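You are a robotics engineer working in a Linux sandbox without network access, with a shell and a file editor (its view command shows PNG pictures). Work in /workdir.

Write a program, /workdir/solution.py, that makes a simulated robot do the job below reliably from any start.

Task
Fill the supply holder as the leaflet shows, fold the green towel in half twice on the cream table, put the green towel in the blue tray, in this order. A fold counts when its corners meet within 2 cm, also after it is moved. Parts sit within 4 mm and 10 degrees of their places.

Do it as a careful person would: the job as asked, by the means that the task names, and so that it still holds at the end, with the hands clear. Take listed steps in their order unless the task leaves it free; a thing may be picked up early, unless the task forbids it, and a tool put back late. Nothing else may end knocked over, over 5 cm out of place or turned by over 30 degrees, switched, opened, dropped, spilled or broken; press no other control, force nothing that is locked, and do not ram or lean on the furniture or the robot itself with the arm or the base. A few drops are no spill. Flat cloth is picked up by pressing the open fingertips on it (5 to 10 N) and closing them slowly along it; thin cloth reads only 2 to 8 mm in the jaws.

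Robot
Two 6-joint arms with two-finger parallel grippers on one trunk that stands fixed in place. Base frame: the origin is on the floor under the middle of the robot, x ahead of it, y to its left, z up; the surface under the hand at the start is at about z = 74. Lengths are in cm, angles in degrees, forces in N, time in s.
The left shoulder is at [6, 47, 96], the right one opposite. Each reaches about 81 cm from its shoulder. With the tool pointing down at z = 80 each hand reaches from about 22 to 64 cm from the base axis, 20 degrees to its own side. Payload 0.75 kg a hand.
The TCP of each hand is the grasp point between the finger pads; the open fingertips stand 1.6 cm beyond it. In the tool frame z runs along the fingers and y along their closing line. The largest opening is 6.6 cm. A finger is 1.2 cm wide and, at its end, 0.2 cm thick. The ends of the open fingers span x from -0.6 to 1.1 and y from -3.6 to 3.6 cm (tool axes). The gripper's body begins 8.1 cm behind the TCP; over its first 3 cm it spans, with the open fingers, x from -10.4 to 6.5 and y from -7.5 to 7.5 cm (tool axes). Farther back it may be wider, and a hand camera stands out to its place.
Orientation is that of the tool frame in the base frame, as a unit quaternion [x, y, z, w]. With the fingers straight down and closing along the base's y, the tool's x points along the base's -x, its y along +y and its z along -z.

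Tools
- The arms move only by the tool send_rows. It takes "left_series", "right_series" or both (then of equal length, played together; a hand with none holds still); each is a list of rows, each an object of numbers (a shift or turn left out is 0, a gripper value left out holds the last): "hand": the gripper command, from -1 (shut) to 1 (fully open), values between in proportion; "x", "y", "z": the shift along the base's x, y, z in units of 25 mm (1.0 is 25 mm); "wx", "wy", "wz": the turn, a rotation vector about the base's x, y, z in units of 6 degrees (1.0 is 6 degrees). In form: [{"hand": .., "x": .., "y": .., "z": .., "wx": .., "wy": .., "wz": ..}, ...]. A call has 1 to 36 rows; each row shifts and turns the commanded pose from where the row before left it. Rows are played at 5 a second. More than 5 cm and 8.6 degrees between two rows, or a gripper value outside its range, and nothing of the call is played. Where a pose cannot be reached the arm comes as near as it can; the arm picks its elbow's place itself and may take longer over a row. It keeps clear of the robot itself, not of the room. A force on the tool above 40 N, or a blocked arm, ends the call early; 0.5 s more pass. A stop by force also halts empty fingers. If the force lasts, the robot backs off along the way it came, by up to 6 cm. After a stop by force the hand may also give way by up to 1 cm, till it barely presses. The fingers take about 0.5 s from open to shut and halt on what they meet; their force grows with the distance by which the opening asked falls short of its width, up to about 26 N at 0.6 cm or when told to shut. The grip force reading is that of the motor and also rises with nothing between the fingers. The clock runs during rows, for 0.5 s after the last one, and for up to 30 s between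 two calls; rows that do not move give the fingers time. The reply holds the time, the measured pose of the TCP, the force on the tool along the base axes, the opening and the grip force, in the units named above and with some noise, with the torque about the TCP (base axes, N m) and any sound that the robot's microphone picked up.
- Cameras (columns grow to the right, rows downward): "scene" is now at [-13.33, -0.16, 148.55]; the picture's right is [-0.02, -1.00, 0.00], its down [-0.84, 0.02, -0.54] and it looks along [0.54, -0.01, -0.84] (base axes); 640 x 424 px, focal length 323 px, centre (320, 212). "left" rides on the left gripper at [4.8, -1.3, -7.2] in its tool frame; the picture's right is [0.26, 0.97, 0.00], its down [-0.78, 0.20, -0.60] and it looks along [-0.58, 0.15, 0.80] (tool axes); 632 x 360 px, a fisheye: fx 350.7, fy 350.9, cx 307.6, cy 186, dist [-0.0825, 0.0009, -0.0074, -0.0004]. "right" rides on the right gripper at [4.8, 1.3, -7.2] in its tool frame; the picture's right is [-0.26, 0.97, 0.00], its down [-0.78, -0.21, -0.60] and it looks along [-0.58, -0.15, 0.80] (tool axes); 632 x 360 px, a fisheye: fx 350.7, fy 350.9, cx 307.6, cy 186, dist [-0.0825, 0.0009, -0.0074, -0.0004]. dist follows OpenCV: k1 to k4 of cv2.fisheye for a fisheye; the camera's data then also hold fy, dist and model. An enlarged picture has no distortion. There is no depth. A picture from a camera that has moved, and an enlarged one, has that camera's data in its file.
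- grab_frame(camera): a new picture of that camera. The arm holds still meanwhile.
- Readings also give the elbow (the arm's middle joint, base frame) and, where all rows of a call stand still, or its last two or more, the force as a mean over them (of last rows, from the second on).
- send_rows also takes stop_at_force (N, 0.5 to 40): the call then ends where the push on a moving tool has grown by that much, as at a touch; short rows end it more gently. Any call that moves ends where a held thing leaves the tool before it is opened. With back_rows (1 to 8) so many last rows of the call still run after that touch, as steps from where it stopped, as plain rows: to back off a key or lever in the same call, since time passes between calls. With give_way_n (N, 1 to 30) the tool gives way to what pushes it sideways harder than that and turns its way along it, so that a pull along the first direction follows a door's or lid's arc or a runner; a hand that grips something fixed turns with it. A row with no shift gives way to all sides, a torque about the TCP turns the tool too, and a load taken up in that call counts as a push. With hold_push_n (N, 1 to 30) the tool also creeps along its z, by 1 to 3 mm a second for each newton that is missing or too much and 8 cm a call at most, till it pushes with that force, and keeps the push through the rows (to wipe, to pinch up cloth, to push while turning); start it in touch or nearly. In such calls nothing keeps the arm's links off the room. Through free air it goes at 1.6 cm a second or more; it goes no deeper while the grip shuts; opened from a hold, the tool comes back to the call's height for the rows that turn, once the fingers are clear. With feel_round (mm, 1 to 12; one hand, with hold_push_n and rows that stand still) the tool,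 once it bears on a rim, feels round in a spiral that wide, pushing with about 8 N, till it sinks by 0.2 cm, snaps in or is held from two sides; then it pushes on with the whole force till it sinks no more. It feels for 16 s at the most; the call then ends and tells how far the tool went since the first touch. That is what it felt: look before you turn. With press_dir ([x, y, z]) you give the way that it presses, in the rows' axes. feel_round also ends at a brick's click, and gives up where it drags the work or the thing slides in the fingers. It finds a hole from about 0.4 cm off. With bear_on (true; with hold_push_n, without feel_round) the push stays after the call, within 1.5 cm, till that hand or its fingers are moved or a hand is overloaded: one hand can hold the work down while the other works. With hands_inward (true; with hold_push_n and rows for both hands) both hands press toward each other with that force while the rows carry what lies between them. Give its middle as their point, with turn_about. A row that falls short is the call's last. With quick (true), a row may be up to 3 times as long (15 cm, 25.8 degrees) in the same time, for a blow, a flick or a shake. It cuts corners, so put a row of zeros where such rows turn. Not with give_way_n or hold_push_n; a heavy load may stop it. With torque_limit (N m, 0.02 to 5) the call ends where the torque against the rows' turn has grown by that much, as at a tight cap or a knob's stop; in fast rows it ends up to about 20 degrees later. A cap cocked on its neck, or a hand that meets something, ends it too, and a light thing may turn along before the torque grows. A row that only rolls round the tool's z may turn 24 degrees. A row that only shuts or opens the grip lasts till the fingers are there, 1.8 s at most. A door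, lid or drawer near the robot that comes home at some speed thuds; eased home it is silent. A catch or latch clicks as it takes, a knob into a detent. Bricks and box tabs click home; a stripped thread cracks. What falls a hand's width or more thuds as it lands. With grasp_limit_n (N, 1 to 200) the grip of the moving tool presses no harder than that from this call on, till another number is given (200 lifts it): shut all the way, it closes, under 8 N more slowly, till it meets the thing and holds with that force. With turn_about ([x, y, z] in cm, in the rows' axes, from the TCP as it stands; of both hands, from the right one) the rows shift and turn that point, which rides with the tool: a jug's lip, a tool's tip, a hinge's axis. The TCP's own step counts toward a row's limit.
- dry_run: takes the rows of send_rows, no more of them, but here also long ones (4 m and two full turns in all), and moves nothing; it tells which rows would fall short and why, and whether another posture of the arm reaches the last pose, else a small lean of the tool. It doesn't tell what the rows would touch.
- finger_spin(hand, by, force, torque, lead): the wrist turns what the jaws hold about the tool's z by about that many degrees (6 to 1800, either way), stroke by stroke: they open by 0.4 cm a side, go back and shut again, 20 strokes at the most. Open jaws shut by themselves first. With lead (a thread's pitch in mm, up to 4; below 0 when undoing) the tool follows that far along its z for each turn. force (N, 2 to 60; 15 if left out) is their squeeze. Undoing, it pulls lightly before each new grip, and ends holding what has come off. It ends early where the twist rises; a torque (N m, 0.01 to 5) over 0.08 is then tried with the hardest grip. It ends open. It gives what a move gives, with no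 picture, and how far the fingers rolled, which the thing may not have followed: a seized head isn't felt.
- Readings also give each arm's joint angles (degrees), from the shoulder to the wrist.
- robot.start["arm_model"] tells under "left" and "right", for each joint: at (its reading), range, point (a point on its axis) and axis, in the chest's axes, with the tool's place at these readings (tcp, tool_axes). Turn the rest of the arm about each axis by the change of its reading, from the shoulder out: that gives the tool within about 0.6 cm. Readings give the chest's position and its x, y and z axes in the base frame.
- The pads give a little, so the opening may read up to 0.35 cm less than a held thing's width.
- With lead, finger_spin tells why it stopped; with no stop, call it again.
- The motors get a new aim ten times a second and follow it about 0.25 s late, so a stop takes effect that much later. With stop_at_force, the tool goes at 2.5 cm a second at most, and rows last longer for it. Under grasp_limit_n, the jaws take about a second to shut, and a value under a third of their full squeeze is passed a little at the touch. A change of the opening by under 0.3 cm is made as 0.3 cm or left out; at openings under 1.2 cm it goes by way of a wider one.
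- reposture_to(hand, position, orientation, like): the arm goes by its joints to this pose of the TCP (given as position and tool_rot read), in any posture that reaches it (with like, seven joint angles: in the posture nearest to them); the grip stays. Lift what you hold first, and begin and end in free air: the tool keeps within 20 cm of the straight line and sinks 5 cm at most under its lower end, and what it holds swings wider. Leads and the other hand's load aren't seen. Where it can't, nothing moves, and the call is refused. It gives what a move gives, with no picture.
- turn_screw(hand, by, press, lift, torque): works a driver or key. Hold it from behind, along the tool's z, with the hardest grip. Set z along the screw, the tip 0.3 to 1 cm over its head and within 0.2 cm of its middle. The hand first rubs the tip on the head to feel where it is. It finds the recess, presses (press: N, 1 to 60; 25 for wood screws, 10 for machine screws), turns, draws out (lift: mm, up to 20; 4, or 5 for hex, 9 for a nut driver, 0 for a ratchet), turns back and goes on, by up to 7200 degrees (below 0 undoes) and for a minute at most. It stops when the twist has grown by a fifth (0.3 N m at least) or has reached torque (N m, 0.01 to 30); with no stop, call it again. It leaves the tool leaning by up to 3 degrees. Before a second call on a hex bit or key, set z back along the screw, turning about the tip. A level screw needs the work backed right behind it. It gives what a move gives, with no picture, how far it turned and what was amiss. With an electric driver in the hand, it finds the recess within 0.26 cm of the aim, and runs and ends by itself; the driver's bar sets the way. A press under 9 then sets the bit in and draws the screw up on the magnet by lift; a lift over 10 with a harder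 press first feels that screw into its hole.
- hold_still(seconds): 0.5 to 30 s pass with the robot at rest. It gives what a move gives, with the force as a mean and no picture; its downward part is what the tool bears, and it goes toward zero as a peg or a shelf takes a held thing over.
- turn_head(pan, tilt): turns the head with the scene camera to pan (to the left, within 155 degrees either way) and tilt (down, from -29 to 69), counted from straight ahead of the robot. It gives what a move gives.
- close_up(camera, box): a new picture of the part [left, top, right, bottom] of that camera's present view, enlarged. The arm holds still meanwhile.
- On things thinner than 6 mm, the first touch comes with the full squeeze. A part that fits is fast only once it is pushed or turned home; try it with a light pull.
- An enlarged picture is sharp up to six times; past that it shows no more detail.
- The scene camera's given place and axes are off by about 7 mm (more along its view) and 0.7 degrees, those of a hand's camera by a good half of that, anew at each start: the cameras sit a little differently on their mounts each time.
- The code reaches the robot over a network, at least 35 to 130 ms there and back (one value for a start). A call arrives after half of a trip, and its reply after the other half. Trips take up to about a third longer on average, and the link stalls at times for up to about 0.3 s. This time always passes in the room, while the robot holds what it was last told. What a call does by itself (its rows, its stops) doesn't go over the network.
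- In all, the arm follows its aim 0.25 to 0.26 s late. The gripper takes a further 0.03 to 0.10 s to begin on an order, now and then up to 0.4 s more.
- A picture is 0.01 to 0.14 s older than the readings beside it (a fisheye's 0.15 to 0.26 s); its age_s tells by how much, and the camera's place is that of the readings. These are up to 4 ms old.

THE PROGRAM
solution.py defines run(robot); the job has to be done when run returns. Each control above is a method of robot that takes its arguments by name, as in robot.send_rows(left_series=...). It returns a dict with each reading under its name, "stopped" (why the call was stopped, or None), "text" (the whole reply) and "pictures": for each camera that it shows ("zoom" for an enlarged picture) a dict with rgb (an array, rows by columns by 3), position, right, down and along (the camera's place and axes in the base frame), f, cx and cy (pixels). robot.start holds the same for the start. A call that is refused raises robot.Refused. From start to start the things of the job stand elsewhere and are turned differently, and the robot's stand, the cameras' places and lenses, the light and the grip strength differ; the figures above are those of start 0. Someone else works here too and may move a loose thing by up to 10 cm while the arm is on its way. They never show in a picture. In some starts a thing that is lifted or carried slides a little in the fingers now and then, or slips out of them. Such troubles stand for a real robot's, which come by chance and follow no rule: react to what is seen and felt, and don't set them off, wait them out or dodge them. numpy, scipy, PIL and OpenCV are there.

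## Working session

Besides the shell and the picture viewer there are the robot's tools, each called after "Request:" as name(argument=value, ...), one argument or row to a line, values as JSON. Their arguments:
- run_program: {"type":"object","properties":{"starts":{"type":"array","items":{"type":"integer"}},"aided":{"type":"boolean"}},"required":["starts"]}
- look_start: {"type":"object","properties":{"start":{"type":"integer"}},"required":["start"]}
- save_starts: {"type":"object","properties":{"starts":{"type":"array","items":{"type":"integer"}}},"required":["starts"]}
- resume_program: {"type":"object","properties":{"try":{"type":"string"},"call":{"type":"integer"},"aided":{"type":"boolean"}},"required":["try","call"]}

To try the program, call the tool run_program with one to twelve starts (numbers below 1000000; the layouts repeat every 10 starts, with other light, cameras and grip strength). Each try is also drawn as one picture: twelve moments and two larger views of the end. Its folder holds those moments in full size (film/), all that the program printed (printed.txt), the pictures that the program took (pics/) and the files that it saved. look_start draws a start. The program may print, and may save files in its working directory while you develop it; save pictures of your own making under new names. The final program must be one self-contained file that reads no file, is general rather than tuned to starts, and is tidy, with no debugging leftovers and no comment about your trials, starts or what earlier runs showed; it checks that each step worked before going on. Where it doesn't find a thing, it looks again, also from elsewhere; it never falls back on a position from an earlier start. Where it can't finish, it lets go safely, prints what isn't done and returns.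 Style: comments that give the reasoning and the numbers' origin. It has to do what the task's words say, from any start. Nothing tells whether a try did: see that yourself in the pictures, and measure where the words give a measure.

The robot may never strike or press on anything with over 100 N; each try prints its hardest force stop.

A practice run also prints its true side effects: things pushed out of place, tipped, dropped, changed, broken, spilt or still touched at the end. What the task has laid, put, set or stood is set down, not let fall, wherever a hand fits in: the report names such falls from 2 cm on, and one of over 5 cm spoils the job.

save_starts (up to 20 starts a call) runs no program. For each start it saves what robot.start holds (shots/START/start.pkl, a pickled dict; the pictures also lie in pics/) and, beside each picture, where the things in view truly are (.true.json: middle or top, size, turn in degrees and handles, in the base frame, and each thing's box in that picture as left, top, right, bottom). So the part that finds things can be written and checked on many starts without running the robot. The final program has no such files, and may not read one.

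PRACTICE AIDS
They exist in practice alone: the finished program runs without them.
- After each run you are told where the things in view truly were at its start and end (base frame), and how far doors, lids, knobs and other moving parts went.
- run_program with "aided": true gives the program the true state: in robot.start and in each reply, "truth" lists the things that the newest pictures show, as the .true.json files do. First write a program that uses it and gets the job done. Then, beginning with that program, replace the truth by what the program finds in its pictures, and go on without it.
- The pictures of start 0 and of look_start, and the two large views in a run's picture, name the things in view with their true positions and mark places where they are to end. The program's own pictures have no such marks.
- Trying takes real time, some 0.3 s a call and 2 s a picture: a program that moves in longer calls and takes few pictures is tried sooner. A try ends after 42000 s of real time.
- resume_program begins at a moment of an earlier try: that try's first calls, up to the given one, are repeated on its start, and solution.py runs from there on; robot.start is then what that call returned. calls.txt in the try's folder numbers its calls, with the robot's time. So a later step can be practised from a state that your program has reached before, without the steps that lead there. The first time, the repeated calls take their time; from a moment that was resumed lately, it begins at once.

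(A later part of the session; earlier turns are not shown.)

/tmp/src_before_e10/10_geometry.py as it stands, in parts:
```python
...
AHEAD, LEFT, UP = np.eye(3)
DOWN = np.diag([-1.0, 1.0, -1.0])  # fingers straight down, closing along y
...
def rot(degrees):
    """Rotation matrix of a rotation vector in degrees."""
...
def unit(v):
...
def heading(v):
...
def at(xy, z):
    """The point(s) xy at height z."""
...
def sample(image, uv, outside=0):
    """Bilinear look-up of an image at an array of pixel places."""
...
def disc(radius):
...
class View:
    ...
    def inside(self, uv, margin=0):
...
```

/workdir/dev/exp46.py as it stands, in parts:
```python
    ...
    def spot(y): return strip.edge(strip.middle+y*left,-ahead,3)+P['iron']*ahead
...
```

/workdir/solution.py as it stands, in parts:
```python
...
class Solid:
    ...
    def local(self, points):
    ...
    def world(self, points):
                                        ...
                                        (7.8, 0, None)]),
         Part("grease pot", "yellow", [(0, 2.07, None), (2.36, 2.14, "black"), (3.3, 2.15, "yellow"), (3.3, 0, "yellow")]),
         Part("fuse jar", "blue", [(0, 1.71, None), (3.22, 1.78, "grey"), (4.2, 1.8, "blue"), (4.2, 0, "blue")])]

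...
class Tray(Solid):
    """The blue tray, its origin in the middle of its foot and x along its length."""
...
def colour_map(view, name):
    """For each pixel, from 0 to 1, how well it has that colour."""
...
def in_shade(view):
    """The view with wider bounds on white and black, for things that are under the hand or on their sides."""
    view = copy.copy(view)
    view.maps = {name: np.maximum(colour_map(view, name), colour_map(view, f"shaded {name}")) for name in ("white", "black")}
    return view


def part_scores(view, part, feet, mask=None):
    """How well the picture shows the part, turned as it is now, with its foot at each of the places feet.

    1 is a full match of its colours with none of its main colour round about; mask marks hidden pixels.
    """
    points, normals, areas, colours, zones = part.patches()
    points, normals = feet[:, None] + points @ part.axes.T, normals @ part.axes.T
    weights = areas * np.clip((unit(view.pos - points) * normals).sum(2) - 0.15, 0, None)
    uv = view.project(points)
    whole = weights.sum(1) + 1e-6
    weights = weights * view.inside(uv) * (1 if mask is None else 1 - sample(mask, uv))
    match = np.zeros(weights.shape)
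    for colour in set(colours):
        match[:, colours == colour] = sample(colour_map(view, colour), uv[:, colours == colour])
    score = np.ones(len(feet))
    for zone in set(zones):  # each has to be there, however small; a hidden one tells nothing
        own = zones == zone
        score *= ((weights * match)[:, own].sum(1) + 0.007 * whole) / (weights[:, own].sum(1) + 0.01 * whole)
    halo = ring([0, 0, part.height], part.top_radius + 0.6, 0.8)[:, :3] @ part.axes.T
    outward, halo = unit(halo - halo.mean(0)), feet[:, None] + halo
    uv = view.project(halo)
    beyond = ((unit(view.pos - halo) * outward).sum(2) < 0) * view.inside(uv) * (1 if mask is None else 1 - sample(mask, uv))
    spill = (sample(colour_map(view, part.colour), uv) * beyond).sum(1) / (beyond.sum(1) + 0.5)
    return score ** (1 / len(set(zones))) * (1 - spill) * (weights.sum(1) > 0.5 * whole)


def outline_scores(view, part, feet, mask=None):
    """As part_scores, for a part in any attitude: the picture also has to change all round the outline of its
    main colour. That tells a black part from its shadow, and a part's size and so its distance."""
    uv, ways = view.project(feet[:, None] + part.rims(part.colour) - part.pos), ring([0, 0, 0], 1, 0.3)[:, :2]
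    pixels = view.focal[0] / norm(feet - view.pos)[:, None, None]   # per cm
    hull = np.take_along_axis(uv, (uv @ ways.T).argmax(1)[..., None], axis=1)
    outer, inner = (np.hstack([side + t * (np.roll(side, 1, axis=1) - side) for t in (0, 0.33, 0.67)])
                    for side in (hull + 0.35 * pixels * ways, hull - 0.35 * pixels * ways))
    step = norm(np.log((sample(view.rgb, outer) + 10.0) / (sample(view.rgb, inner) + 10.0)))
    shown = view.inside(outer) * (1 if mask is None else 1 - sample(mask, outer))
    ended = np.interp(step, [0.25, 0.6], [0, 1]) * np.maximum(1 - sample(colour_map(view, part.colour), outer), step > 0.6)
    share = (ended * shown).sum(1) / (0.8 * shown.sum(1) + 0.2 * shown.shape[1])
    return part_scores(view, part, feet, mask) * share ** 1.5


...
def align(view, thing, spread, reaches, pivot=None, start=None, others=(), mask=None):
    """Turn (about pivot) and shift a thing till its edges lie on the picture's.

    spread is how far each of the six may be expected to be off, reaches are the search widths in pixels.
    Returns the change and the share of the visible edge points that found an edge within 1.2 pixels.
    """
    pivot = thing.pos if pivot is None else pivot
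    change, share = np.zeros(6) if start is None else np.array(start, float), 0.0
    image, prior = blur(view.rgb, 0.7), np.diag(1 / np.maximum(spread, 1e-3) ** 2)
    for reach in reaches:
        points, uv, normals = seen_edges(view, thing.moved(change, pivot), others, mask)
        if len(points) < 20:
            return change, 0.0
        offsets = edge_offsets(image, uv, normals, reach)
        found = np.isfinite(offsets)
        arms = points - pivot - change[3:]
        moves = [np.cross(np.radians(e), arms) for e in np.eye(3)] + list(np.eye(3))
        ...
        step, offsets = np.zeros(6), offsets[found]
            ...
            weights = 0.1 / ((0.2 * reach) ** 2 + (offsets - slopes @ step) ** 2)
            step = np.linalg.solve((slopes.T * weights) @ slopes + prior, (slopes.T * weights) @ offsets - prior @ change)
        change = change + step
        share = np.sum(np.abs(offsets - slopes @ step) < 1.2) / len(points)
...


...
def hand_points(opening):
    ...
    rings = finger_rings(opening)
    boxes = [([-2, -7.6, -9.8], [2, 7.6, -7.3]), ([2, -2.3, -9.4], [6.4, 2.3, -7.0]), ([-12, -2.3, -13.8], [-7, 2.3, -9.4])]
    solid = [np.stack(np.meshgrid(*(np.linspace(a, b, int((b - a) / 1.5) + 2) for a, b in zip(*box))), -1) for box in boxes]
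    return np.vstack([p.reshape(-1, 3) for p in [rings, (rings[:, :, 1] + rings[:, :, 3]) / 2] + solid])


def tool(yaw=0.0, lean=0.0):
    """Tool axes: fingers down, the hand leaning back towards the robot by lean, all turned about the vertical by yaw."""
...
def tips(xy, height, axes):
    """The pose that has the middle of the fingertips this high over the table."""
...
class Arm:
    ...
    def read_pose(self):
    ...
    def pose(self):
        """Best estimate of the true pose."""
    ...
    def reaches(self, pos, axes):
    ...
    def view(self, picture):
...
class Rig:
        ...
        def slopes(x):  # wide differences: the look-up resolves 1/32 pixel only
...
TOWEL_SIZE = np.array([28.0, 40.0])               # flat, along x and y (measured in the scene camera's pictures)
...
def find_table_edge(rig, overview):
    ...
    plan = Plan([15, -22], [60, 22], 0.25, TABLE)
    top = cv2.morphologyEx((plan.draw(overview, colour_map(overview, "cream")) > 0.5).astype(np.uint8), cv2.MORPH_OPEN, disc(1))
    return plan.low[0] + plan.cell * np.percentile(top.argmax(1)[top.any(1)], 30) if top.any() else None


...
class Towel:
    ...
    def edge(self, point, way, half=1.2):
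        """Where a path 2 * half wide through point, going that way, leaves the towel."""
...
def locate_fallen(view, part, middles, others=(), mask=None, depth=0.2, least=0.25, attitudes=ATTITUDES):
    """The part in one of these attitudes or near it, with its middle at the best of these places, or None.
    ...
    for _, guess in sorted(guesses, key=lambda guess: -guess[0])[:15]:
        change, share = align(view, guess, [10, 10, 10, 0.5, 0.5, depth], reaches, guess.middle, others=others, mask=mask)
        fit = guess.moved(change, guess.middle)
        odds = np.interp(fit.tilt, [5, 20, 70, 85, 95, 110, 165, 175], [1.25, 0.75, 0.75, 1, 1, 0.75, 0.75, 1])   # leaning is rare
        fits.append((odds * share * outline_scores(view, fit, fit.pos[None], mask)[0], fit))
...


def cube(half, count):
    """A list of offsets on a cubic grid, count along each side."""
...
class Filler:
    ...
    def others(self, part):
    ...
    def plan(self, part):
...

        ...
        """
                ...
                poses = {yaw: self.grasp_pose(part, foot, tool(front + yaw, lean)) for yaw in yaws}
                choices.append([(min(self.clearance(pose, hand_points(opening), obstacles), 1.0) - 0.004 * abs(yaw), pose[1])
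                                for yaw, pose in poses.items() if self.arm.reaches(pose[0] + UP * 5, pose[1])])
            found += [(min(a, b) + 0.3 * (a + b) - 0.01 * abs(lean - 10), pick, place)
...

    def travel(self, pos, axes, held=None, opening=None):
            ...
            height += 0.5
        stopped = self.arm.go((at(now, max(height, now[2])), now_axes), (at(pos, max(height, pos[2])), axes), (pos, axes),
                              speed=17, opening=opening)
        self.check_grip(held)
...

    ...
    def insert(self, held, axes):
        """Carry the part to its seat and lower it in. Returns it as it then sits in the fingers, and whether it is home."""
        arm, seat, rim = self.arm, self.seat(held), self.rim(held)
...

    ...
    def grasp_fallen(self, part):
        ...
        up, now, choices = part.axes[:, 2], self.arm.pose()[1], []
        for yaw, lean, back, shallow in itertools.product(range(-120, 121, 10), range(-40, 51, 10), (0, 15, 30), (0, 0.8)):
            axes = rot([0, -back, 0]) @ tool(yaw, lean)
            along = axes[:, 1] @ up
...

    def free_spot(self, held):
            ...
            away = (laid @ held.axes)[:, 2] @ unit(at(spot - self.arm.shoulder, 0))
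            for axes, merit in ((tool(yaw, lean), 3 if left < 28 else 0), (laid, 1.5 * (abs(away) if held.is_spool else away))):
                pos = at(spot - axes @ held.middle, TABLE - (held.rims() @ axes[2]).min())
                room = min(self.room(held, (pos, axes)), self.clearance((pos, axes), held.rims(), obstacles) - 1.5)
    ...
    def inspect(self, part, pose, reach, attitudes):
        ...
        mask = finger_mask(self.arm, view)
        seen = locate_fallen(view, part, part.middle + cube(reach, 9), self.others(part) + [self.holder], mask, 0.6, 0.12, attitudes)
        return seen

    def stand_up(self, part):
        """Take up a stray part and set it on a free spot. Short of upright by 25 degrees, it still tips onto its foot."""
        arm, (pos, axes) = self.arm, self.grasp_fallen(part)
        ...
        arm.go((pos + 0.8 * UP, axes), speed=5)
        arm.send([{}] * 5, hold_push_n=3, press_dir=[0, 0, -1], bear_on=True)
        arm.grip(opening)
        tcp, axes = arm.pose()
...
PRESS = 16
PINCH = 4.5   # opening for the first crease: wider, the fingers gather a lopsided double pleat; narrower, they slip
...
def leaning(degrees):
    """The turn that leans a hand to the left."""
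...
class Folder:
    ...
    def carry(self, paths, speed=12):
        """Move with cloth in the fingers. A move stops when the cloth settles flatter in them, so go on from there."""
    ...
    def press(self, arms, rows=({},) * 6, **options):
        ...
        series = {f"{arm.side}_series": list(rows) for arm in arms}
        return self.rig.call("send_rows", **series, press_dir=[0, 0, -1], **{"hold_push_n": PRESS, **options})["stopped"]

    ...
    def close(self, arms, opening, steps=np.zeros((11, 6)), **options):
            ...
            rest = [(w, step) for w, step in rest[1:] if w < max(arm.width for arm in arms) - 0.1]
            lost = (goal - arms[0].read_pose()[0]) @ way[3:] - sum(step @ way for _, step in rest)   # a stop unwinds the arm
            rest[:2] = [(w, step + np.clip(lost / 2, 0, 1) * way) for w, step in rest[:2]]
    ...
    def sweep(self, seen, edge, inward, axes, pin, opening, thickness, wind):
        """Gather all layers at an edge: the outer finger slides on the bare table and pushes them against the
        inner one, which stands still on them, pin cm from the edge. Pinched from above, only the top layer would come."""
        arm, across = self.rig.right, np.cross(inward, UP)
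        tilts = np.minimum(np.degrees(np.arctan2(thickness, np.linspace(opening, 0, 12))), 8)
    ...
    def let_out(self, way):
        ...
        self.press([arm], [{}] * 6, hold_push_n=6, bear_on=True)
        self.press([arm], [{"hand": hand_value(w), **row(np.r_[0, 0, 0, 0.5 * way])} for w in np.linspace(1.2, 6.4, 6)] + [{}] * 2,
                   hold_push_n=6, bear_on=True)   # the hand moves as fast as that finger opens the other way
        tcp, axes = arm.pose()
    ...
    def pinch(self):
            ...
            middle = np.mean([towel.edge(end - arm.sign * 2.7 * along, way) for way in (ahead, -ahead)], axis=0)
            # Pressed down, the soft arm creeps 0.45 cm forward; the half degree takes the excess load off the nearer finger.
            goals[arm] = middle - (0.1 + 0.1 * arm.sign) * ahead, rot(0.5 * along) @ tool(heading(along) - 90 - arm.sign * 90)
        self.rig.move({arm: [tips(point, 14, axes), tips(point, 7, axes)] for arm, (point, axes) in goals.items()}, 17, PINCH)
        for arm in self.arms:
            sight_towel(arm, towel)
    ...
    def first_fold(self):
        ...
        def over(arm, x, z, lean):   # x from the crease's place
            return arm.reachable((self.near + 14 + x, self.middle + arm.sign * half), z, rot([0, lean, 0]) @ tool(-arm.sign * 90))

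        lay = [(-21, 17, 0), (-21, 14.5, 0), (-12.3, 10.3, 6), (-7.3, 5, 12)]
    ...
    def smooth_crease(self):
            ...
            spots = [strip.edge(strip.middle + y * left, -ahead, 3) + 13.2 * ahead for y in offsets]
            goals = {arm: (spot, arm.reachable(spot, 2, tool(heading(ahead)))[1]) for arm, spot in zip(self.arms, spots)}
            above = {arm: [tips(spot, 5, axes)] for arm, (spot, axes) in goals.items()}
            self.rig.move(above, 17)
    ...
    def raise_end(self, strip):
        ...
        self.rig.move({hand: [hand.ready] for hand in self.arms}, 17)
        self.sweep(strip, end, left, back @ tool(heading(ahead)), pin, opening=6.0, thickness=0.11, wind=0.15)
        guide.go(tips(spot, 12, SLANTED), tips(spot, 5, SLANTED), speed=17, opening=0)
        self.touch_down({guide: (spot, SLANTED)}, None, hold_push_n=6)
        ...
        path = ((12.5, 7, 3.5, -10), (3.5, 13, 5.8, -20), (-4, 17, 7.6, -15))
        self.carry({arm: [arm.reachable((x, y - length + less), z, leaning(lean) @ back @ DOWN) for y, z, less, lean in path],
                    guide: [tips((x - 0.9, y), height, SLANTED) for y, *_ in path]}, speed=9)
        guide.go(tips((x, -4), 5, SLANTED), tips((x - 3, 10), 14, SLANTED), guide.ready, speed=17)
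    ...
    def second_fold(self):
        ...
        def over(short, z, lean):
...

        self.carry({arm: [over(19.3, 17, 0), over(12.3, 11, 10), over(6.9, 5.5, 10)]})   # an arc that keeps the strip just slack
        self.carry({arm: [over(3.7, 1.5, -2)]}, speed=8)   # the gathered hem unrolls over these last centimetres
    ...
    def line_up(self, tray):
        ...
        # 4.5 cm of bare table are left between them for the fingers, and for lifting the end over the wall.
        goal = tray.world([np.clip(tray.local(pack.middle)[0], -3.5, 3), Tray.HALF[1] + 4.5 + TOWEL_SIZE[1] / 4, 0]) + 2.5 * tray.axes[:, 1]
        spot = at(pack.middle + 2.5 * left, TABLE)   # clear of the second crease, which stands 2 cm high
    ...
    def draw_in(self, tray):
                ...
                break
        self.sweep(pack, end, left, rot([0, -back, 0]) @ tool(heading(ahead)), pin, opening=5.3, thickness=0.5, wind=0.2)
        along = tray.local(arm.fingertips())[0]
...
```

```bash
cd /workdir && cp solution.py /tmp/before_wrap.py && cat > /tmp/wrap.py <<'E'
import glob,re
# (text after which the line is broken, or a replacement) for over-long lines
rep={
'goal = tray.world([np.clip(tray.local(pack.middle)[0], -3.5, 3), Tray.HALF[1] + 4.5 + TOWEL_SIZE[1] / 4, 0]) + 2.5 * tray.axes[:, 1]':
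'goal = (tray.world([np.clip(tray.local(pack.middle)[0], -3.5, 3), Tray.HALF[1] + 4.5 + TOWEL_SIZE[1] / 4, 0])\n                + 2.5 * tray.axes[:, 1])',
'seen = locate_fallen(view, part, part.middle + cube(reach, 9), self.others(part) + [self.holder], mask, 0.6, 0.12, attitudes)':
'seen = locate_fallen(view, part, part.middle + cube(reach, 9), self.others(part) + [self.holder], mask,\n                             depth=0.6, least=0.12, attitudes=attitudes)',
'for w in np.linspace(1.2, 6.4, 6)] + [{}] * 2,':'\n                           for w in np.linspace(1.2, 6.4, 6)] + [{}] * 2,',
'odds = np.interp(fit.tilt, [5, 20, 70, 85, 95, 110, 165, 175], [1.25, 0.75, 0.75, 1, 1, 0.75, 0.75, 1])   # leaning is rare':
'# Standing and lying are likelier than leaning.\n        odds = np.interp(fit.tilt, [5, 20, 70, 85, 95, 110, 165, 175], [1.25, 0.75, 0.75, 1, 1, 0.75, 0.75, 1])',
'z, rot([0, lean, 0]) @ tool(-arm.sign * 90))':'z,\n                                 rot([0, lean, 0]) @ tool(-arm.sign * 90))',
'self.carry({arm: [over(19.3, 17, 0), over(12.3, 11, 10), over(6.9, 5.5, 10)]})   # an arc that keeps the strip just slack':
'# An arc that keeps the strip just slack.\n        self.carry({arm: [over(19.3, 17, 0), over(12.3, 11, 10), over(6.9, 5.5, 10)]})',
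'3 if left < 28 else 0), (laid,':'3 if left < 28 else 0),\n                                (laid,',
'> 0.5).astype(np.uint8), cv2.MORPH_OPEN, disc(1))':'> 0.5).astype(np.uint8),\n                           cv2.MORPH_OPEN, disc(1))',
'leaning(lean) @ back @ DOWN) for y, z, less, lean in path],':'leaning(lean) @ back @ DOWN)\n                          for y, z, less, lean in path],',
'tips(point, 7, axes)] for arm, (point, axes) in goals.items()}, 17, PINCH)':'tips(point, 7, axes)]\n                       for arm, (point, axes) in goals.items()}, 17, PINCH)',
'goals[arm] = middle - (0.1 + 0.1 * arm.sign) * ahead, rot(0.5 * along) @ tool(heading(along) - 90 - arm.sign * 90)':
'goals[arm] = (middle - (0.1 + 0.1 * arm.sign) * ahead,\n                          rot(0.5 * along) @ tool(heading(along) - 90 - arm.sign * 90))',
'# Pressed down, the soft arm creeps 0.45 cm forward; the half degree takes the excess load off the nearer finger.':
'# Pressed down, the soft arm creeps 0.45 cm forward; the half degree relieves the nearer finger.',
'lost = (goal - arms[0].read_pose()[0]) @ way[3:] - sum(step @ way for _, step in rest)   # a stop unwinds the arm':
'# A stop also unwinds the soft arm, so the way that was lost is made up first.\n            lost = (goal - arms[0].read_pose()[0]) @ way[3:] - sum(step @ way for _, step in rest)',
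'1.0) - 0.004 * abs(yaw), pose[1])\n                                for yaw, pose in poses.items() if self.arm.reaches(pose[0] + UP * 5, pose[1])])':
'1.0) - 0.004 * abs(yaw),\n                                 pose[1]) for yaw, pose in poses.items() if self.arm.reaches(pose[0] + UP * 5, pose[1])])',
'beyond = ((unit(view.pos - halo) * outward).sum(2) < 0) * view.inside(uv) * (1 if mask is None else 1 - sample(mask, uv))':
'beyond = (((unit(view.pos - halo) * outward).sum(2) < 0) * view.inside(uv)\n              * (1 if mask is None else 1 - sample(mask, uv)))',
'f"shaded {name}")) for name in ("white", "black")}':'f"shaded {name}"))\n                 for name in ("white", "black")}',
'Carry the part to its seat and lower it in. Returns it as it then sits in the fingers, and whether it is home.':'Carry the part to its seat and lower it in. Returns it as it then sits in the fingers, and if it is home.',
'zip(*box))), -1) for box in boxes]':'zip(*box))), -1)\n             for box in boxes]',
'[6.4, 2.3, -7.0]), ([-12,':'[6.4, 2.3, -7.0]),\n             ([-12,',
'range(-40, 51, 10), (0, 15, 30), (0, 0.8)):':'range(-40, 51, 10),\n                                                          (0, 15, 30), (0, 0.8)):',
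'ended = np.interp(step, [0.25, 0.6], [0, 1]) * np.maximum(1 - sample(colour_map(view, part.colour), outer), step > 0.6)':
'ended = (np.interp(step, [0.25, 0.6], [0, 1])\n             * np.maximum(1 - sample(colour_map(view, part.colour), outer), step > 0.6))',
'(3.3, 2.15, "yellow"), (3.3, 0, "yellow")]),':'(3.3, 2.15, "yellow"),\n                                       (3.3, 0, "yellow")]),',
'pin cm from the edge. Pinched from above, only the top layer would come."""':'pin cm from the edge. Pinched from above, only the top layer\n        would come."""',
'Take up a stray part and set it on a free spot. Short of upright by 25 degrees, it still tips onto its foot.':'Take up a stray part and set it on a free spot. From a tilt of 25 degrees it still tips onto its foot.',
'(at(pos, max(height, pos[2])), axes), (pos, axes),\n                              speed=17':'(at(pos, max(height, pos[2])), axes),\n                              (pos, axes), speed=17',
'reaches, guess.middle, others=others, mask=mask)':'reaches, guess.middle,\n                              others=others, mask=mask)',
'@ slopes + prior, (slopes.T * weights) @ offsets':'@ slopes + prior,\n                                   (slopes.T * weights) @ offsets',
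'@ tool(heading(ahead)), pin, opening=5.3, thickness=0.5, wind=0.2)':'@ tool(heading(ahead)), pin,\n                   opening=5.3, thickness=0.5, wind=0.2)',
'tool(heading(ahead)))[1]) for arm, spot in zip(self.arms, spots)}':'tool(heading(ahead)))[1])\n                     for arm, spot in zip(self.arms, spots)}',
'press_dir=[0, 0, -1], **{"hold_push_n": PRESS, **options})["stopped"]':'press_dir=[0, 0, -1],\n                             **{"hold_push_n": PRESS, **options})["stopped"]',
}
files={f:open(f).read() for f in glob.glob('/workdir/src/*.py')}
for a,b in rep.items():
    hit=[f for f,s in files.items() if a in s]; assert len(hit)==1 and files[hit[0]].count(a)==1,(a,hit)
    files[hit[0]]=files[hit[0]].replace(a,b)
for f,s in files.items(): open(f,'w').write(re.sub(r' +\n','\n',s))
f='/workdir/src/10_geometry.py'; s=open(f).read()
open(f,'w').write('''"""Fill the supply holder as the leaflet shows, fold the towel twice, and put it in the tray.

The scene camera finds the things, by their colours and known shapes. The arms' readings are off by up to some
centimetres at the fingertips, so each hand's camera measures its arm's error against those same things and
steers the last part of every grasp and fit. Lengths are in cm, angles in degrees, forces in N.
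"""
'''+s)
E
python3 /tmp/wrap.py && ./build.sh final && python3 - <<'E'
import ast,difflib
def norm(p):
    t=ast.parse(open(p).read())
    for n in ast.walk(t):
        if isinstance(n,(ast.Module,ast.FunctionDef,ast.ClassDef)) and ast.get_docstring(n): n.body=n.body[1:]
    return ast.unparse(t).splitlines()
print('\n'.join(difflib.unified_diff(norm('/tmp/before_wrap.py'),norm('/workdir/solution.py'),n=0)))
E
python3 dev/lint.py; grep -n "DEV\|log(\|keep(\|truth\|open(" solution.py; awk 'length>121' solution.py | wc -l; cp solution.py dev/final_096.py; cat dev/mock.py | head -20
```

```text
--- 

+++ 

@@ -1227 +1227 @@

-        seen = locate_fallen(view, part, part.middle + cube(reach, 9), self.others(part) + [self.holder], mask, 0.6, 0.12, attitudes)
+        seen = locate_fallen(view, part, part.middle + cube(reach, 9), self.others(part) + [self.holder], mask, depth=0.6, least=0.12, attitudes=attitudes)
undefined set()
unused ['run']
self? set()
348:    tints = np.log(rgb[:, ::2] / rgb[:, 1:2])
410:    step = norm(np.log((sample(view.rgb, outer) + 10.0) / (sample(view.rgb, inner) + 10.0)))
956:        misfit = norm(np.log(np.sort(sides)[::-1] * plan.cell / size)) + 1 - cv2.contourArea(contour) / np.prod(sides)
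1063:        tint = np.log(top[..., 1] / top[..., 0])
0
"""Smoke test of solution.py's cloth steps with a kinematic dummy robot (no physics)."""
import pickle,os,copy,sys,numpy as np
from scipy.spatial.transform import Rotation as Ro
src=open('/workdir/solution.py').read(); start=pickle.load(open('/workdir/shots/1/start.pkl','rb'))
os.makedirs('/tmp/mock',exist_ok=True); os.chdir('/tmp/mock')
G={'__name__':'sol'}; exec(compile(src,'solution.py','exec'),G)
class Robot:
    class Refused(Exception): pass
    def __init__(s):
        s.start=start; s.st={k:copy.deepcopy(v) for k,v in start.items() if k!='pictures'}; s.n=0
        s.st['truth']=[dict(name='green towel',own_corners=np.zeros((4,3)).tolist(),top_z=75,lies_open=1),dict(name='blue tray',centre=[45,-33,75])]
    def reply(s,**k): s.n+=1; return dict(s.st,stopped=None,text='',**k)
    def send_rows(s,left_series=None,right_series=None,**o):
        for side,rows in (('left',left_series),('right',right_series)):
            if rows is None: continue
            assert 1<=len(rows)<=36,len(rows)
            for r in rows:
                d=np.array([r.get(k,0) for k in 'xyz'])*2.5; w=np.array([r.get(k,0) for k in('wx','wy','wz')])*6
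                assert np.isfinite(d).all() and np.linalg.norm(d)<=5 and np.linalg.norm(w)<=8.6,(d,w)
                s.st[side+'_position']=(s.st[side+'_position']+d).tolist()
```

Request:
run_program(
  starts=[440,441,442,443,444,445,446,447,448,449],
)

```text
start 440: the program ran to its end; ended at 418 s after 309 calls; force stops 0; side effects: none; picture: runs/096_start440/film.png
truly, at the start (base frame, cm): green wire spool middle [43.4, 43.2, 75.5], turned -92.0 degrees; red wire spool middle [40.3, 54.5, 75.5], turned -176.0 degrees; black wire spool middle [36.3, 27.5, 75.5], turned -26.0 degrees; glue bottle middle [49.8, 50.3, 77.9], turned -51.0 degrees; blue fuse jar middle [36.3, 34.7, 76.1], turned -118.0 degrees; yellow grease pot middle [34.6, 42.6, 75.6], turned 12.0 degrees; green towel middle [42.1, 2.2, 74.1], its own corners [[26.1, 21.8, 74.1], [29.5, -18.2, 74.1], [57.2, -16.9, 74.1], [53.8, 23.1, 74.1]], 100% lying open; cream table top [60.0, 1.5, 74.0], turned -90.0 degrees; towel tray top [45.0, -33.0, 74.4], turned -90.0 degrees; leaflet middle [75.4, 29.7, 87.3], turned -102.0 degrees
truly, at the end (base frame, cm): green wire spool middle [58.3, 28.8, 76.3], turned -92.0 degrees; red wire spool middle [58.3, 43.2, 76.3], turned -176.0 degrees; black wire spool middle [58.3, 35.9, 76.3], turned 14.0 degrees; glue bottle middle [52.0, 43.2, 78.7], turned -53.0 degrees; blue fuse jar middle [51.9, 36.0, 76.9], turned -119.0 degrees; yellow grease pot middle [52.0, 28.8, 76.4], turned 11.0 degrees; green towel middle [43.6, -34.6, 75.1], its own corners [[37.8, -24.6, 74.7], [37.9, -24.9, 74.9], [37.9, -24.7, 75.3], [37.8, -25.6, 74.5]], 25% lying open; cream table top [60.0, 1.5, 74.0], turned -90.0 degrees; towel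 tray top [45.0, -33.0, 74.4], turned -90.0 degrees; blue tray middle [45.0, -33.0, 75.7], turned -90.0 degrees
All done.

start 441: the program ran to its end; ended at 416 s after 309 calls; force stops 0; side effects: none; picture: runs/096_start441/film.png
truly, at the start (base frame, cm): green wire spool middle [42.2, 47.9, 75.5], turned -106.0 degrees; red wire spool middle [43.5, 39.5, 75.5], turned 169.0 degrees; black wire spool middle [41.1, 29.8, 75.5], turned 156.0 degrees; glue bottle middle [32.7, 34.9, 77.9], turned -107.0 degrees; blue fuse jar middle [29.2, 43.0, 76.1], turned 176.0 degrees; yellow grease pot middle [32.2, 53.2, 75.6], turned 138.0 degrees; green towel middle [50.4, 0.6, 74.1], its own corners [[35.0, 20.6, 74.1], [37.2, -19.4, 74.1], [64.9, -19.0, 74.1], [62.7, 21.1, 74.1]], 100% lying open; cream table top [60.0, 1.5, 74.0], turned -90.0 degrees; towel tray top [45.0, -33.0, 74.4], turned -90.0 degrees; leaflet middle [76.0, 32.2, 87.3], turned -95.0 degrees; blue tray middle [45.0, -33.0, 75.7], turned -90.0 degrees
truly, at the end (base frame, cm): green wire spool middle [58.3, 28.7, 76.3], turned -106.0 degrees; red wire spool middle [58.3, 43.2, 76.3], turned 167.0 degrees; black wire spool middle [58.1, 36.0, 76.3], turned 155.0 degrees; glue bottle middle [52.0, 43.1, 78.7], turned -107.0 degrees; blue fuse jar middle [52.0, 35.9, 76.9], turned 174.0 degrees; yellow grease pot middle [52.0, 28.7, 76.4], turned 138.0 degrees; green towel middle [42.7, -34.9, 75.1], its own corners [[37.1, -24.7, 74.6], [37.4, -24.9, 74.9], [37.6, -24.8, 75.3], [37.1, -25.8, 74.5]], 24% lying open; cream table top [60.0, 1.5, 74.0], turned -90.0 degrees; towel tray top [45.0, -33.0, 74.4], turned -90.0 degrees; blue tray middle [45.0, -33.0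, 75.7], turned -90.0 degrees
All done.

start 442: the program ran to its end; ended at 453 s after 330 calls; force stops 0; side effects: none; picture: runs/096_start442/film.png
truly, at the start (base frame, cm): green wire spool middle [55.9, 51.4, 75.5], turned 69.0 degrees; red wire spool middle [49.5, 28.3, 75.5], turned -66.0 degrees; black wire spool middle [38.4, 42.5, 75.5], turned -151.0 degrees; glue bottle middle [38.4, 33.8, 77.9], turned 66.0 degrees; blue fuse jar middle [33.7, 53.8, 76.1], turned 80.0 degrees; yellow grease pot middle [43.2, 53.1, 75.6], turned -28.0 degrees; green towel middle [51.9, 0.5, 74.1], its own corners [[34.6, 18.9, 74.1], [40.8, -20.7, 74.1], [68.3, -17.5, 74.1], [62.1, 22.1, 74.1]], 100% lying open; cream table top [65.0, 1.5, 74.0], turned -90.0 degrees
truly, at the end (base frame, cm): green wire spool middle [63.3, 28.8, 76.3], turned 73.0 degrees; red wire spool middle [63.2, 43.3, 76.3], turned -67.0 degrees; black wire spool middle [63.3, 36.0, 76.3], turned -151.0 degrees; glue bottle middle [57.0, 43.2, 78.7], turned 65.0 degrees; blue fuse jar middle [57.0, 35.9, 76.9], turned 79.0 degrees; yellow grease pot middle [56.9, 28.9, 76.4], turned -28.0 degrees; green towel middle [47.3, -35.4, 75.2], its own corners [[42.6, -24.5, 74.7], [42.6, -25.4, 74.8], [42.4, -25.7, 75.3], [42.6, -25.4, 74.5]], 23% lying open; cream table top [65.0, 1.5, 74.0], turned -90.0 degrees; towel tray top [50.0, -33.0, 74.4], turned -90.0 degrees; blue tray middle [50.0, -33.0, 75.7], turned -90.0 degrees
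All done.

start 443: the program ran to its end; ended at 445 s after 326 calls; force stops 0; side effects: none; picture: runs/096_start443/film.png
truly, at the start (base frame, cm): green wire spool middle [32.6, 54.3, 75.5], turned -175.0 degrees; red wire spool middle [37.7, 35.2, 75.5], turned -91.0 degrees; black wire spool middle [39.2, 27.8, 75.5], turned 89.0 degrees; glue bottle middle [47.2, 51.1, 77.9], turned -42.0 degrees; blue fuse jar middle [44.4, 42.1, 76.1], turned -132.0 degrees; yellow grease pot middle [30.3, 42.2, 75.6], turned -99.0 degrees; green towel middle [46.2, -1.3, 74.1], its own corners [[30.3, 18.3, 74.1], [33.5, -21.7, 74.1], [61.2, -20.5, 74.1], [58.0, 19.5, 74.1]], 100% lying open; cream table top [60.0, 1.5, 74.0], turned -90.0 degrees; towel tray top [45.0, -33.0, 74.4], turned -90.0 degrees; blue tray middle [45.0, -33.0, 75.7], turned -90.0 degrees; leaflet middle [75.8, 21.1, 87.3], turned -91.0 degrees
truly, at the end (base frame, cm): green wire spool middle [58.3, 28.8, 76.3], turned -175.0 degrees; red wire spool middle [58.3, 43.2, 76.3], turned -72.0 degrees; black wire spool middle [58.3, 36.0, 76.3], turned 81.0 degrees; glue bottle middle [52.0, 43.2, 78.7], turned -42.0 degrees; blue fuse jar middle [52.0, 35.9, 76.9], turned -132.0 degrees; yellow grease pot middle [52.0, 28.7, 76.4], turned -103.0 degrees; green towel middle [42.3, -34.8, 75.1], its own corners [[37.4, -24.3, 74.6], [37.2, -24.7, 74.9], [37.1, -24.7, 75.3], [37.3, -25.5, 74.5]], 25% lying open; cream table top [60.0, 1.5, 74.0], turned -90.0 degrees; towel tray top [45.0, -33.0, 74.4], turned -90.0 degrees; blue tray middle [45.0, -33.0, 75.7], turned -90.0 degrees
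Setback: the grease pot is not in the fingers.
All done.

start 444: the program ran to its end; ended at 435 s after 313 calls; force stops 0; side effects: none; picture: runs/096_start444/film.png
truly, at the start (base frame, cm): green wire spool middle [44.1, 29.9, 75.5], turned 84.0 degrees; red wire spool middle [34.8, 27.6, 75.5], turned 148.0 degrees; black wire spool middle [34.0, 43.8, 75.5], turned 72.0 degrees; glue bottle middle [42.9, 53.7, 77.9], turned -149.0 degrees; blue fuse jar middle [55.1, 51.4, 76.1], turned 86.0 degrees; yellow grease pot middle [30.4, 36.1, 75.6], turned 148.0 degrees; green towel middle [47.6, -1.1, 74.1], its own corners [[31.8, 18.6, 74.1], [34.8, -21.4, 74.1], [62.5, -20.4, 74.1], [59.5, 19.6, 74.1]], 100% lying open; cream table top [60.0, 1.5, 74.0], turned -90.0 degrees; towel tray top [45.0, -33.0, 74.4], turned -90.0 degrees; blue tray middle [45.0, -33.0, 75.7], turned -90.0 degrees
truly, at the end (base frame, cm): green wire spool middle [58.2, 28.8, 76.3], turned 80.0 degrees; red wire spool middle [58.3, 43.2, 76.3], turned 144.0 degrees; black wire spool middle [58.2, 35.9, 76.3], turned 72.0 degrees; glue bottle middle [52.1, 43.2, 78.7], turned -148.0 degrees; blue fuse jar middle [51.9, 35.9, 76.9], turned 83.0 degrees; yellow grease pot middle [52.0, 28.8, 76.4], turned 147.0 degrees; green towel middle [42.7, -34.8, 75.1], its own corners [[37.7, -24.3, 74.7], [37.6, -24.6, 74.9], [37.7, -24.5, 75.2], [37.8, -25.3, 74.5]], 24% lying open; cream table top [60.0, 1.5, 74.0], turned -90.0 degrees; towel tray top [45.0, -33.0, 74.4], turned -90.0 degrees; blue tray middle [45.0, -33.0, 75.7], turned -90.0 degrees
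All done.

start 445: the program ran to its end; ended at 450 s after 327 calls; force stops 0; side effects: none; picture: runs/096_start445/film.png
truly, at the start (base frame, cm): green wire spool middle [48.8, 53.8, 75.5], turned -96.0 degrees; red wire spool middle [43.6, 30.4, 75.5], turned 112.0 degrees; black wire spool middle [36.6, 29.2, 75.5], turned -179.0 degrees; glue bottle middle [39.0, 47.2, 77.9], turned -130.0 degrees; blue fuse jar middle [27.7, 30.0, 76.1], turned -71.0 degrees; yellow grease pot middle [38.2, 39.0, 75.6], turned 31.0 degrees; green towel middle [50.7, 0.0, 74.1], its own corners [[35.8, 20.4, 74.1], [37.0, -19.7, 74.1], [64.7, -19.9, 74.1], [63.5, 20.2, 74.1]], 100% lying open; cream table top [60.0, 1.5, 74.0], turned -90.0 degrees; towel tray top [45.0, -33.0, 74.4], turned -90.0 degrees; blue tray middle [45.0, -33.0, 75.7], turned -90.0 degrees
truly, at the end (base frame, cm): green wire spool middle [58.2, 28.8, 76.3], turned -88.0 degrees; red wire spool middle [58.3, 43.2, 76.3], turned 112.0 degrees; black wire spool middle [58.3, 35.9, 76.3], turned -173.0 degrees; glue bottle middle [52.0, 43.2, 78.7], turned -129.0 degrees; blue fuse jar middle [52.0, 35.9, 76.9], turned -71.0 degrees; yellow grease pot middle [51.8, 28.8, 76.4], turned 31.0 degrees; green towel middle [42.4, -34.9, 75.1], its own corners [[37.3, -24.4, 74.6], [37.3, -24.8, 74.9], [37.3, -24.6, 75.3], [37.1, -25.7, 74.5]], 24% lying open; cream table top [60.0, 1.5, 74.0], turned -90.0 degrees; towel tray top [45.0, -33.0, 74.4], turned -90.0 degrees; blue tray middle [45.0, -33.0, 75.7], turned -90.0 degrees
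Setback: the green spool is not in the fingers.
All done.

start 446: the program ran to its end; ended at 452 s after 335 calls; force stops 0; side effects: none; picture: runs/096_start446/film.png
truly, at the start (base frame, cm): green wire spool middle [37.6, 50.0, 75.5], turned 9.0 degrees; red wire spool middle [33.7, 41.1, 75.5], turned 110.0 degrees; black wire spool middle [39.0, 30.3, 75.5], turned -22.0 degrees; glue bottle middle [30.3, 33.9, 77.9], turned 122.0 degrees; blue fuse jar middle [26.6, 51.7, 76.1], turned -160.0 degrees; yellow grease pot middle [26.2, 41.6, 75.6], turned 119.0 degrees; green towel middle [43.9, 1.6, 74.1], its own corners [[30.1, 22.7, 74.1], [29.3, -17.4, 74.1], [57.0, -19.0, 74.1], [57.8, 21.1, 74.1]], 100% lying open; cream table top [55.0, 1.5, 74.0], turned -90.0 degrees; towel tray top [40.0, -33.0, 74.4], turned -90.0 degrees; blue tray middle [40.0, -33.0, 75.7], turned -90.0 degrees; leaflet middle [71.9, 22.1, 87.3], turned -93.0 degrees
truly, at the end (base frame, cm): green wire spool middle [53.2, 28.8, 76.3], turned 10.0 degrees; red wire spool middle [53.3, 43.2, 76.3], turned 90.0 degrees; black wire spool middle [53.3, 35.9, 76.3], turned -23.0 degrees; glue bottle middle [47.1, 43.3, 78.7], turned 122.0 degrees; blue fuse jar middle [46.9, 36.0, 76.9], turned -159.0 degrees; yellow grease pot middle [46.9, 28.8, 76.4], turned 119.0 degrees; green towel middle [42.2, -34.1, 75.1], its own corners [[36.1, -24.7, 74.5], [36.6, -24.9, 74.7], [36.6, -24.8, 75.2], [35.9, -26.6, 74.5]], 21% lying open; cream table top [55.0, 1.5, 74.0], turned -90.0 degrees; towel tray top [40.0, -33.0, 74.4], turned -90.0 degrees; blue tray middle [40.0, -33.0, 75.7], turned -90.0 degrees
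Setback: the red spool is not in the fingers.
All done.

start 447: the program ran to its end; ended at 816 s after 552 calls; force stops 0; side effects: none; picture: runs/096_start447/film.png
truly, at the start (base frame, cm): green wire spool middle [46.6, 47.4, 75.5], turned 171.0 degrees; red wire spool middle [42.5, 29.0, 75.5], turned -100.0 degrees; black wire spool middle [51.5, 30.7, 75.5], turned -166.0 degrees; glue bottle middle [49.1, 37.0, 77.9], turned -175.0 degrees; blue fuse jar middle [42.7, 37.4, 76.1], turned 32.0 degrees; yellow grease pot middle [62.8, 51.9, 75.6], turned 32.0 degrees; green towel middle [52.9, -1.1, 74.1], its own corners [[37.3, 18.7, 74.1], [40.0, -21.3, 74.1], [67.6, -20.5, 74.1], [65.0, 19.5, 74.1]], 100% lying open; cream table top [70.0, 1.5, 74.0], turned -90.0 degrees; towel tray top [55.0, -33.0, 74.4], turned -90.0 degrees; blue tray middle [55.0, -33.0, 75.7], turned -90.0 degrees
truly, at the end (base frame, cm): green wire spool middle [68.3, 28.7, 76.3], turned 142.0 degrees; red wire spool middle [68.3, 43.2, 76.3], turned -102.0 degrees; black wire spool middle [68.3, 35.9, 76.3], turned -128.0 degrees; glue bottle middle [62.0, 43.1, 78.7], turned -175.0 degrees; blue fuse jar middle [62.1, 35.9, 76.9], turned 33.0 degrees; yellow grease pot middle [62.0, 28.8, 76.4], turned 29.0 degrees; green towel middle [52.9, -1.1, 74.1], its own corners [[37.3, 18.7, 74.1], [40.0, -21.3, 74.1], [67.6, -20.5, 74.1], [65.0, 19.5, 74.1]], 100% lying open; cream table top [70.0, 1.5, 74.0], turned -90.0 degrees; towel tray top [55.0, -33.0, 74.4], turned -90.0 degrees
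Setback: the green spool is not in the fingers.
Setback: the grease pot is no longer where it was.
Setback: the grease pot is no longer where it was.
Setback: the green spool is not in the fingers.
Setback: the grease pot is no longer where it was.
Setback: the grease pot is no longer where it was.
Setback: the grease pot is no longer where it was.
Stopped: the parts do not stay in their seats. Not done: fill the holder; fold the towel once; fold it again; put it in the tray.

start 448: the program ran to its end; ended at 564 s after 379 calls; force stops 0; side effects: none; picture: runs/096_start448/film.png
truly, at the start (base frame, cm): green wire spool middle [39.7, 51.2, 75.5], turned 84.0 degrees; red wire spool middle [38.2, 42.1, 75.5], turned 133.0 degrees; black wire spool middle [41.4, 32.9, 75.5], turned 86.0 degrees; glue bottle middle [31.3, 30.3, 77.9], turned 83.0 degrees; blue fuse jar middle [29.2, 47.0, 76.1], turned -40.0 degrees; yellow grease pot middle [50.6, 53.5, 75.6], turned 106.0 degrees; green towel middle [48.8, 1.0, 74.1], its own corners [[30.9, 18.8, 74.1], [38.3, -20.6, 74.1], [65.7, -16.5, 74.1], [58.3, 22.9, 74.1]], 100% lying open; cream table top [60.0, 1.5, 74.0], turned -90.0 degrees; towel tray top [45.0, -33.0, 74.4], turned -90.0 degrees; blue tray middle [45.0, -33.0, 75.7], turned -90.0 degrees
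truly, at the end (base frame, cm): green wire spool middle [58.3, 28.8, 76.3], turned 80.0 degrees; red wire spool middle [58.3, 43.1, 76.3], turned 133.0 degrees; black wire spool middle [58.2, 36.0, 76.3], turned 76.0 degrees; glue bottle middle [52.0, 43.1, 78.7], turned 82.0 degrees; blue fuse jar middle [51.9, 35.9, 76.9], turned -27.0 degrees; yellow grease pot middle [52.0, 28.8, 76.4], turned 104.0 degrees; green towel middle [43.5, -34.8, 75.1], its own corners [[38.2, -24.4, 74.7], [38.0, -24.9, 74.9], [38.1, -24.7, 75.2], [38.3, -25.3, 74.5]], 25% lying open; cream table top [60.0, 1.5, 74.0], turned -90.0 degrees; towel tray top [45.0, -33.0, 74.4], turned -90.0 degrees; blue tray middle [45.0, -33.0, 75.7], turned -90.0 degrees
Setback: the black spool is not in the fingers.
Setback: the black spool is not in the fingers.
All done.

start 449: the program ran to its end; ended at 518 s after 367 calls; force stops 0; side effects: none; picture: runs/096_start449/film.png
truly, at the start (base frame, cm): green wire spool middle [34.6, 45.2, 75.5], turned -155.0 degrees; red wire spool middle [45.6, 41.2, 75.5], turned 103.0 degrees; black wire spool middle [43.0, 30.3, 75.5], turned 171.0 degrees; glue bottle middle [30.0, 38.4, 77.9], turned 22.0 degrees; blue fuse jar middle [39.7, 55.8, 76.1], turned 141.0 degrees; yellow grease pot middle [34.4, 28.7, 75.6], turned -28.0 degrees; green towel middle [44.9, -0.4, 74.1], its own corners [[27.9, 18.3, 74.1], [33.4, -21.4, 74.1], [60.9, -18.7, 74.1], [55.5, 21.0, 74.1]], 100% lying open; cream table top [60.0, 1.5, 74.0], turned -90.0 degrees; towel tray top [45.0, -33.0, 74.4], turned -90.0 degrees; blue tray middle [45.0, -33.0, 75.7], turned -90.0 degrees
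truly, at the end (base frame, cm): 
Setback: the black spool is not in the fingers.
Setback: the green spool is not in the fingers.
All done.
```

```bash
cd /workdir; ls runs/096_start447; sed -n 20,75p runs/096_start445/calls.txt | tr '\n' ';' | cut -c1-1800; echo; ls runs/096_start447/pics | grep png | tr '\n' ' '
```

```text
calls.txt
film
film.png
pics
printed.txt
solution.py
20 26.8 s close_up;21 30.9 s send_rows;22 32.0 s hold_still;23 32.0 s grab_frame;24 35.0 s send_rows;25 36.1 s hold_still;26 36.1 s grab_frame;27 37.7 s send_rows;28 38.7 s send_rows;29 39.7 s send_rows;30 42.1 s send_rows;31 44.7 s send_rows;32 45.8 s hold_still;33 45.9 s grab_frame;34 47.0 s send_rows;35 48.0 s send_rows;36 48.9 s send_rows;37 49.9 s send_rows;38 50.9 s send_rows;39 51.8 s send_rows;40 52.8 s send_rows;41 53.8 s send_rows;42 54.9 s send_rows;43 55.9 s send_rows;44 56.9 s hold_still;45 57.0 s grab_frame;46 58.5 s send_rows;47 59.5 s send_rows;48 63.2 s send_rows;49 64.2 s hold_still;50 64.3 s grab_frame;51 65.8 s send_rows;52 66.8 s send_rows;53 69.0 s send_rows;54 71.9 s send_rows;55 72.9 s hold_still;56 73.0 s grab_frame;57 74.2 s send_rows;58 75.2 s send_rows;59 76.3 s send_rows;60 77.3 s send_rows;61 78.2 s send_rows;62 79.2 s send_rows;63 80.2 s send_rows;64 81.2 s send_rows;65 82.1 s send_rows;66 83.1 s send_rows;67 84.1 s send_rows;68 85.2 s hold_still;69 85.2 s grab_frame;70 86.8 s send_rows;71 87.8 s send_rows;72 91.2 s send_rows;73 92.2 s hold_still;74 92.3 s grab_frame;75 93.9 s send_rows;

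000_left.png 000_right.png 000_scene.png 005_scene.png 006_zoom.png 007_zoom.png 008_zoom.png 009_zoom.png 010_zoom.png 011_zoom.png 013_zoom.png 017_left.png 020_left.png 022_left.png 023_zoom.png 027_left.png 031_left.png 038_left.png 055_left.png 061_left.png 068_left.png 080_left.png 086_left.png 097_zoom.png 098_zoom.png 102_left.png 109_left.png 120_left.png 126_left.png 133_left.png 140_left.png 146_left.png 153_left.png 156_left.png 165_left.png 171_left.png 177_left.png 185_left.png 193_zoom.png 196_left.png 202_zoom.png 203_zoom.png 208_left.png 224_zoom.png 225_zoom.png 229_left.png 236_left.png 247_left.png 252_left.png 258_zoom.png 262_left.png 278_zoom.png 279_zoom.png 283_left.png 288_zoom.png 289_zoom.png 292_left.png 297_left.png 313_zoom.png 314_zoom.png 317_left.png 322_zoom.png 323_zoom.png 327_left.png 331_left.png 347_zoom.png 348_zoom.png 351_left.png 358_left.png 366_left.png 376_left.png 381_zoom.png 385_left.png 397_zoom.png 398_zoom.png 401_left.png 405_left.png 421_zoom.png 422_zoom.png 425_left.png 433_left.png 444_left.png 449_left.png 455_zoom.png 459_left.png 475_zoom.png 476_zoom.png 479_left.png 484_zoom.png 485_zoom.png 488_left.png 492_left.png 508_zoom.png 509_zoom.png 512_left.png 517_zoom.png 518_zoom.png 522_left.png 526_left.png 541_zoom.png 542_zoom.png 545_left.png 551_zoom.png 552_zoom.png 555_left.png 559_left.png 575_zoom.png 576_zoom.png 579_left.png 585_left.png 592_left.png 
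```

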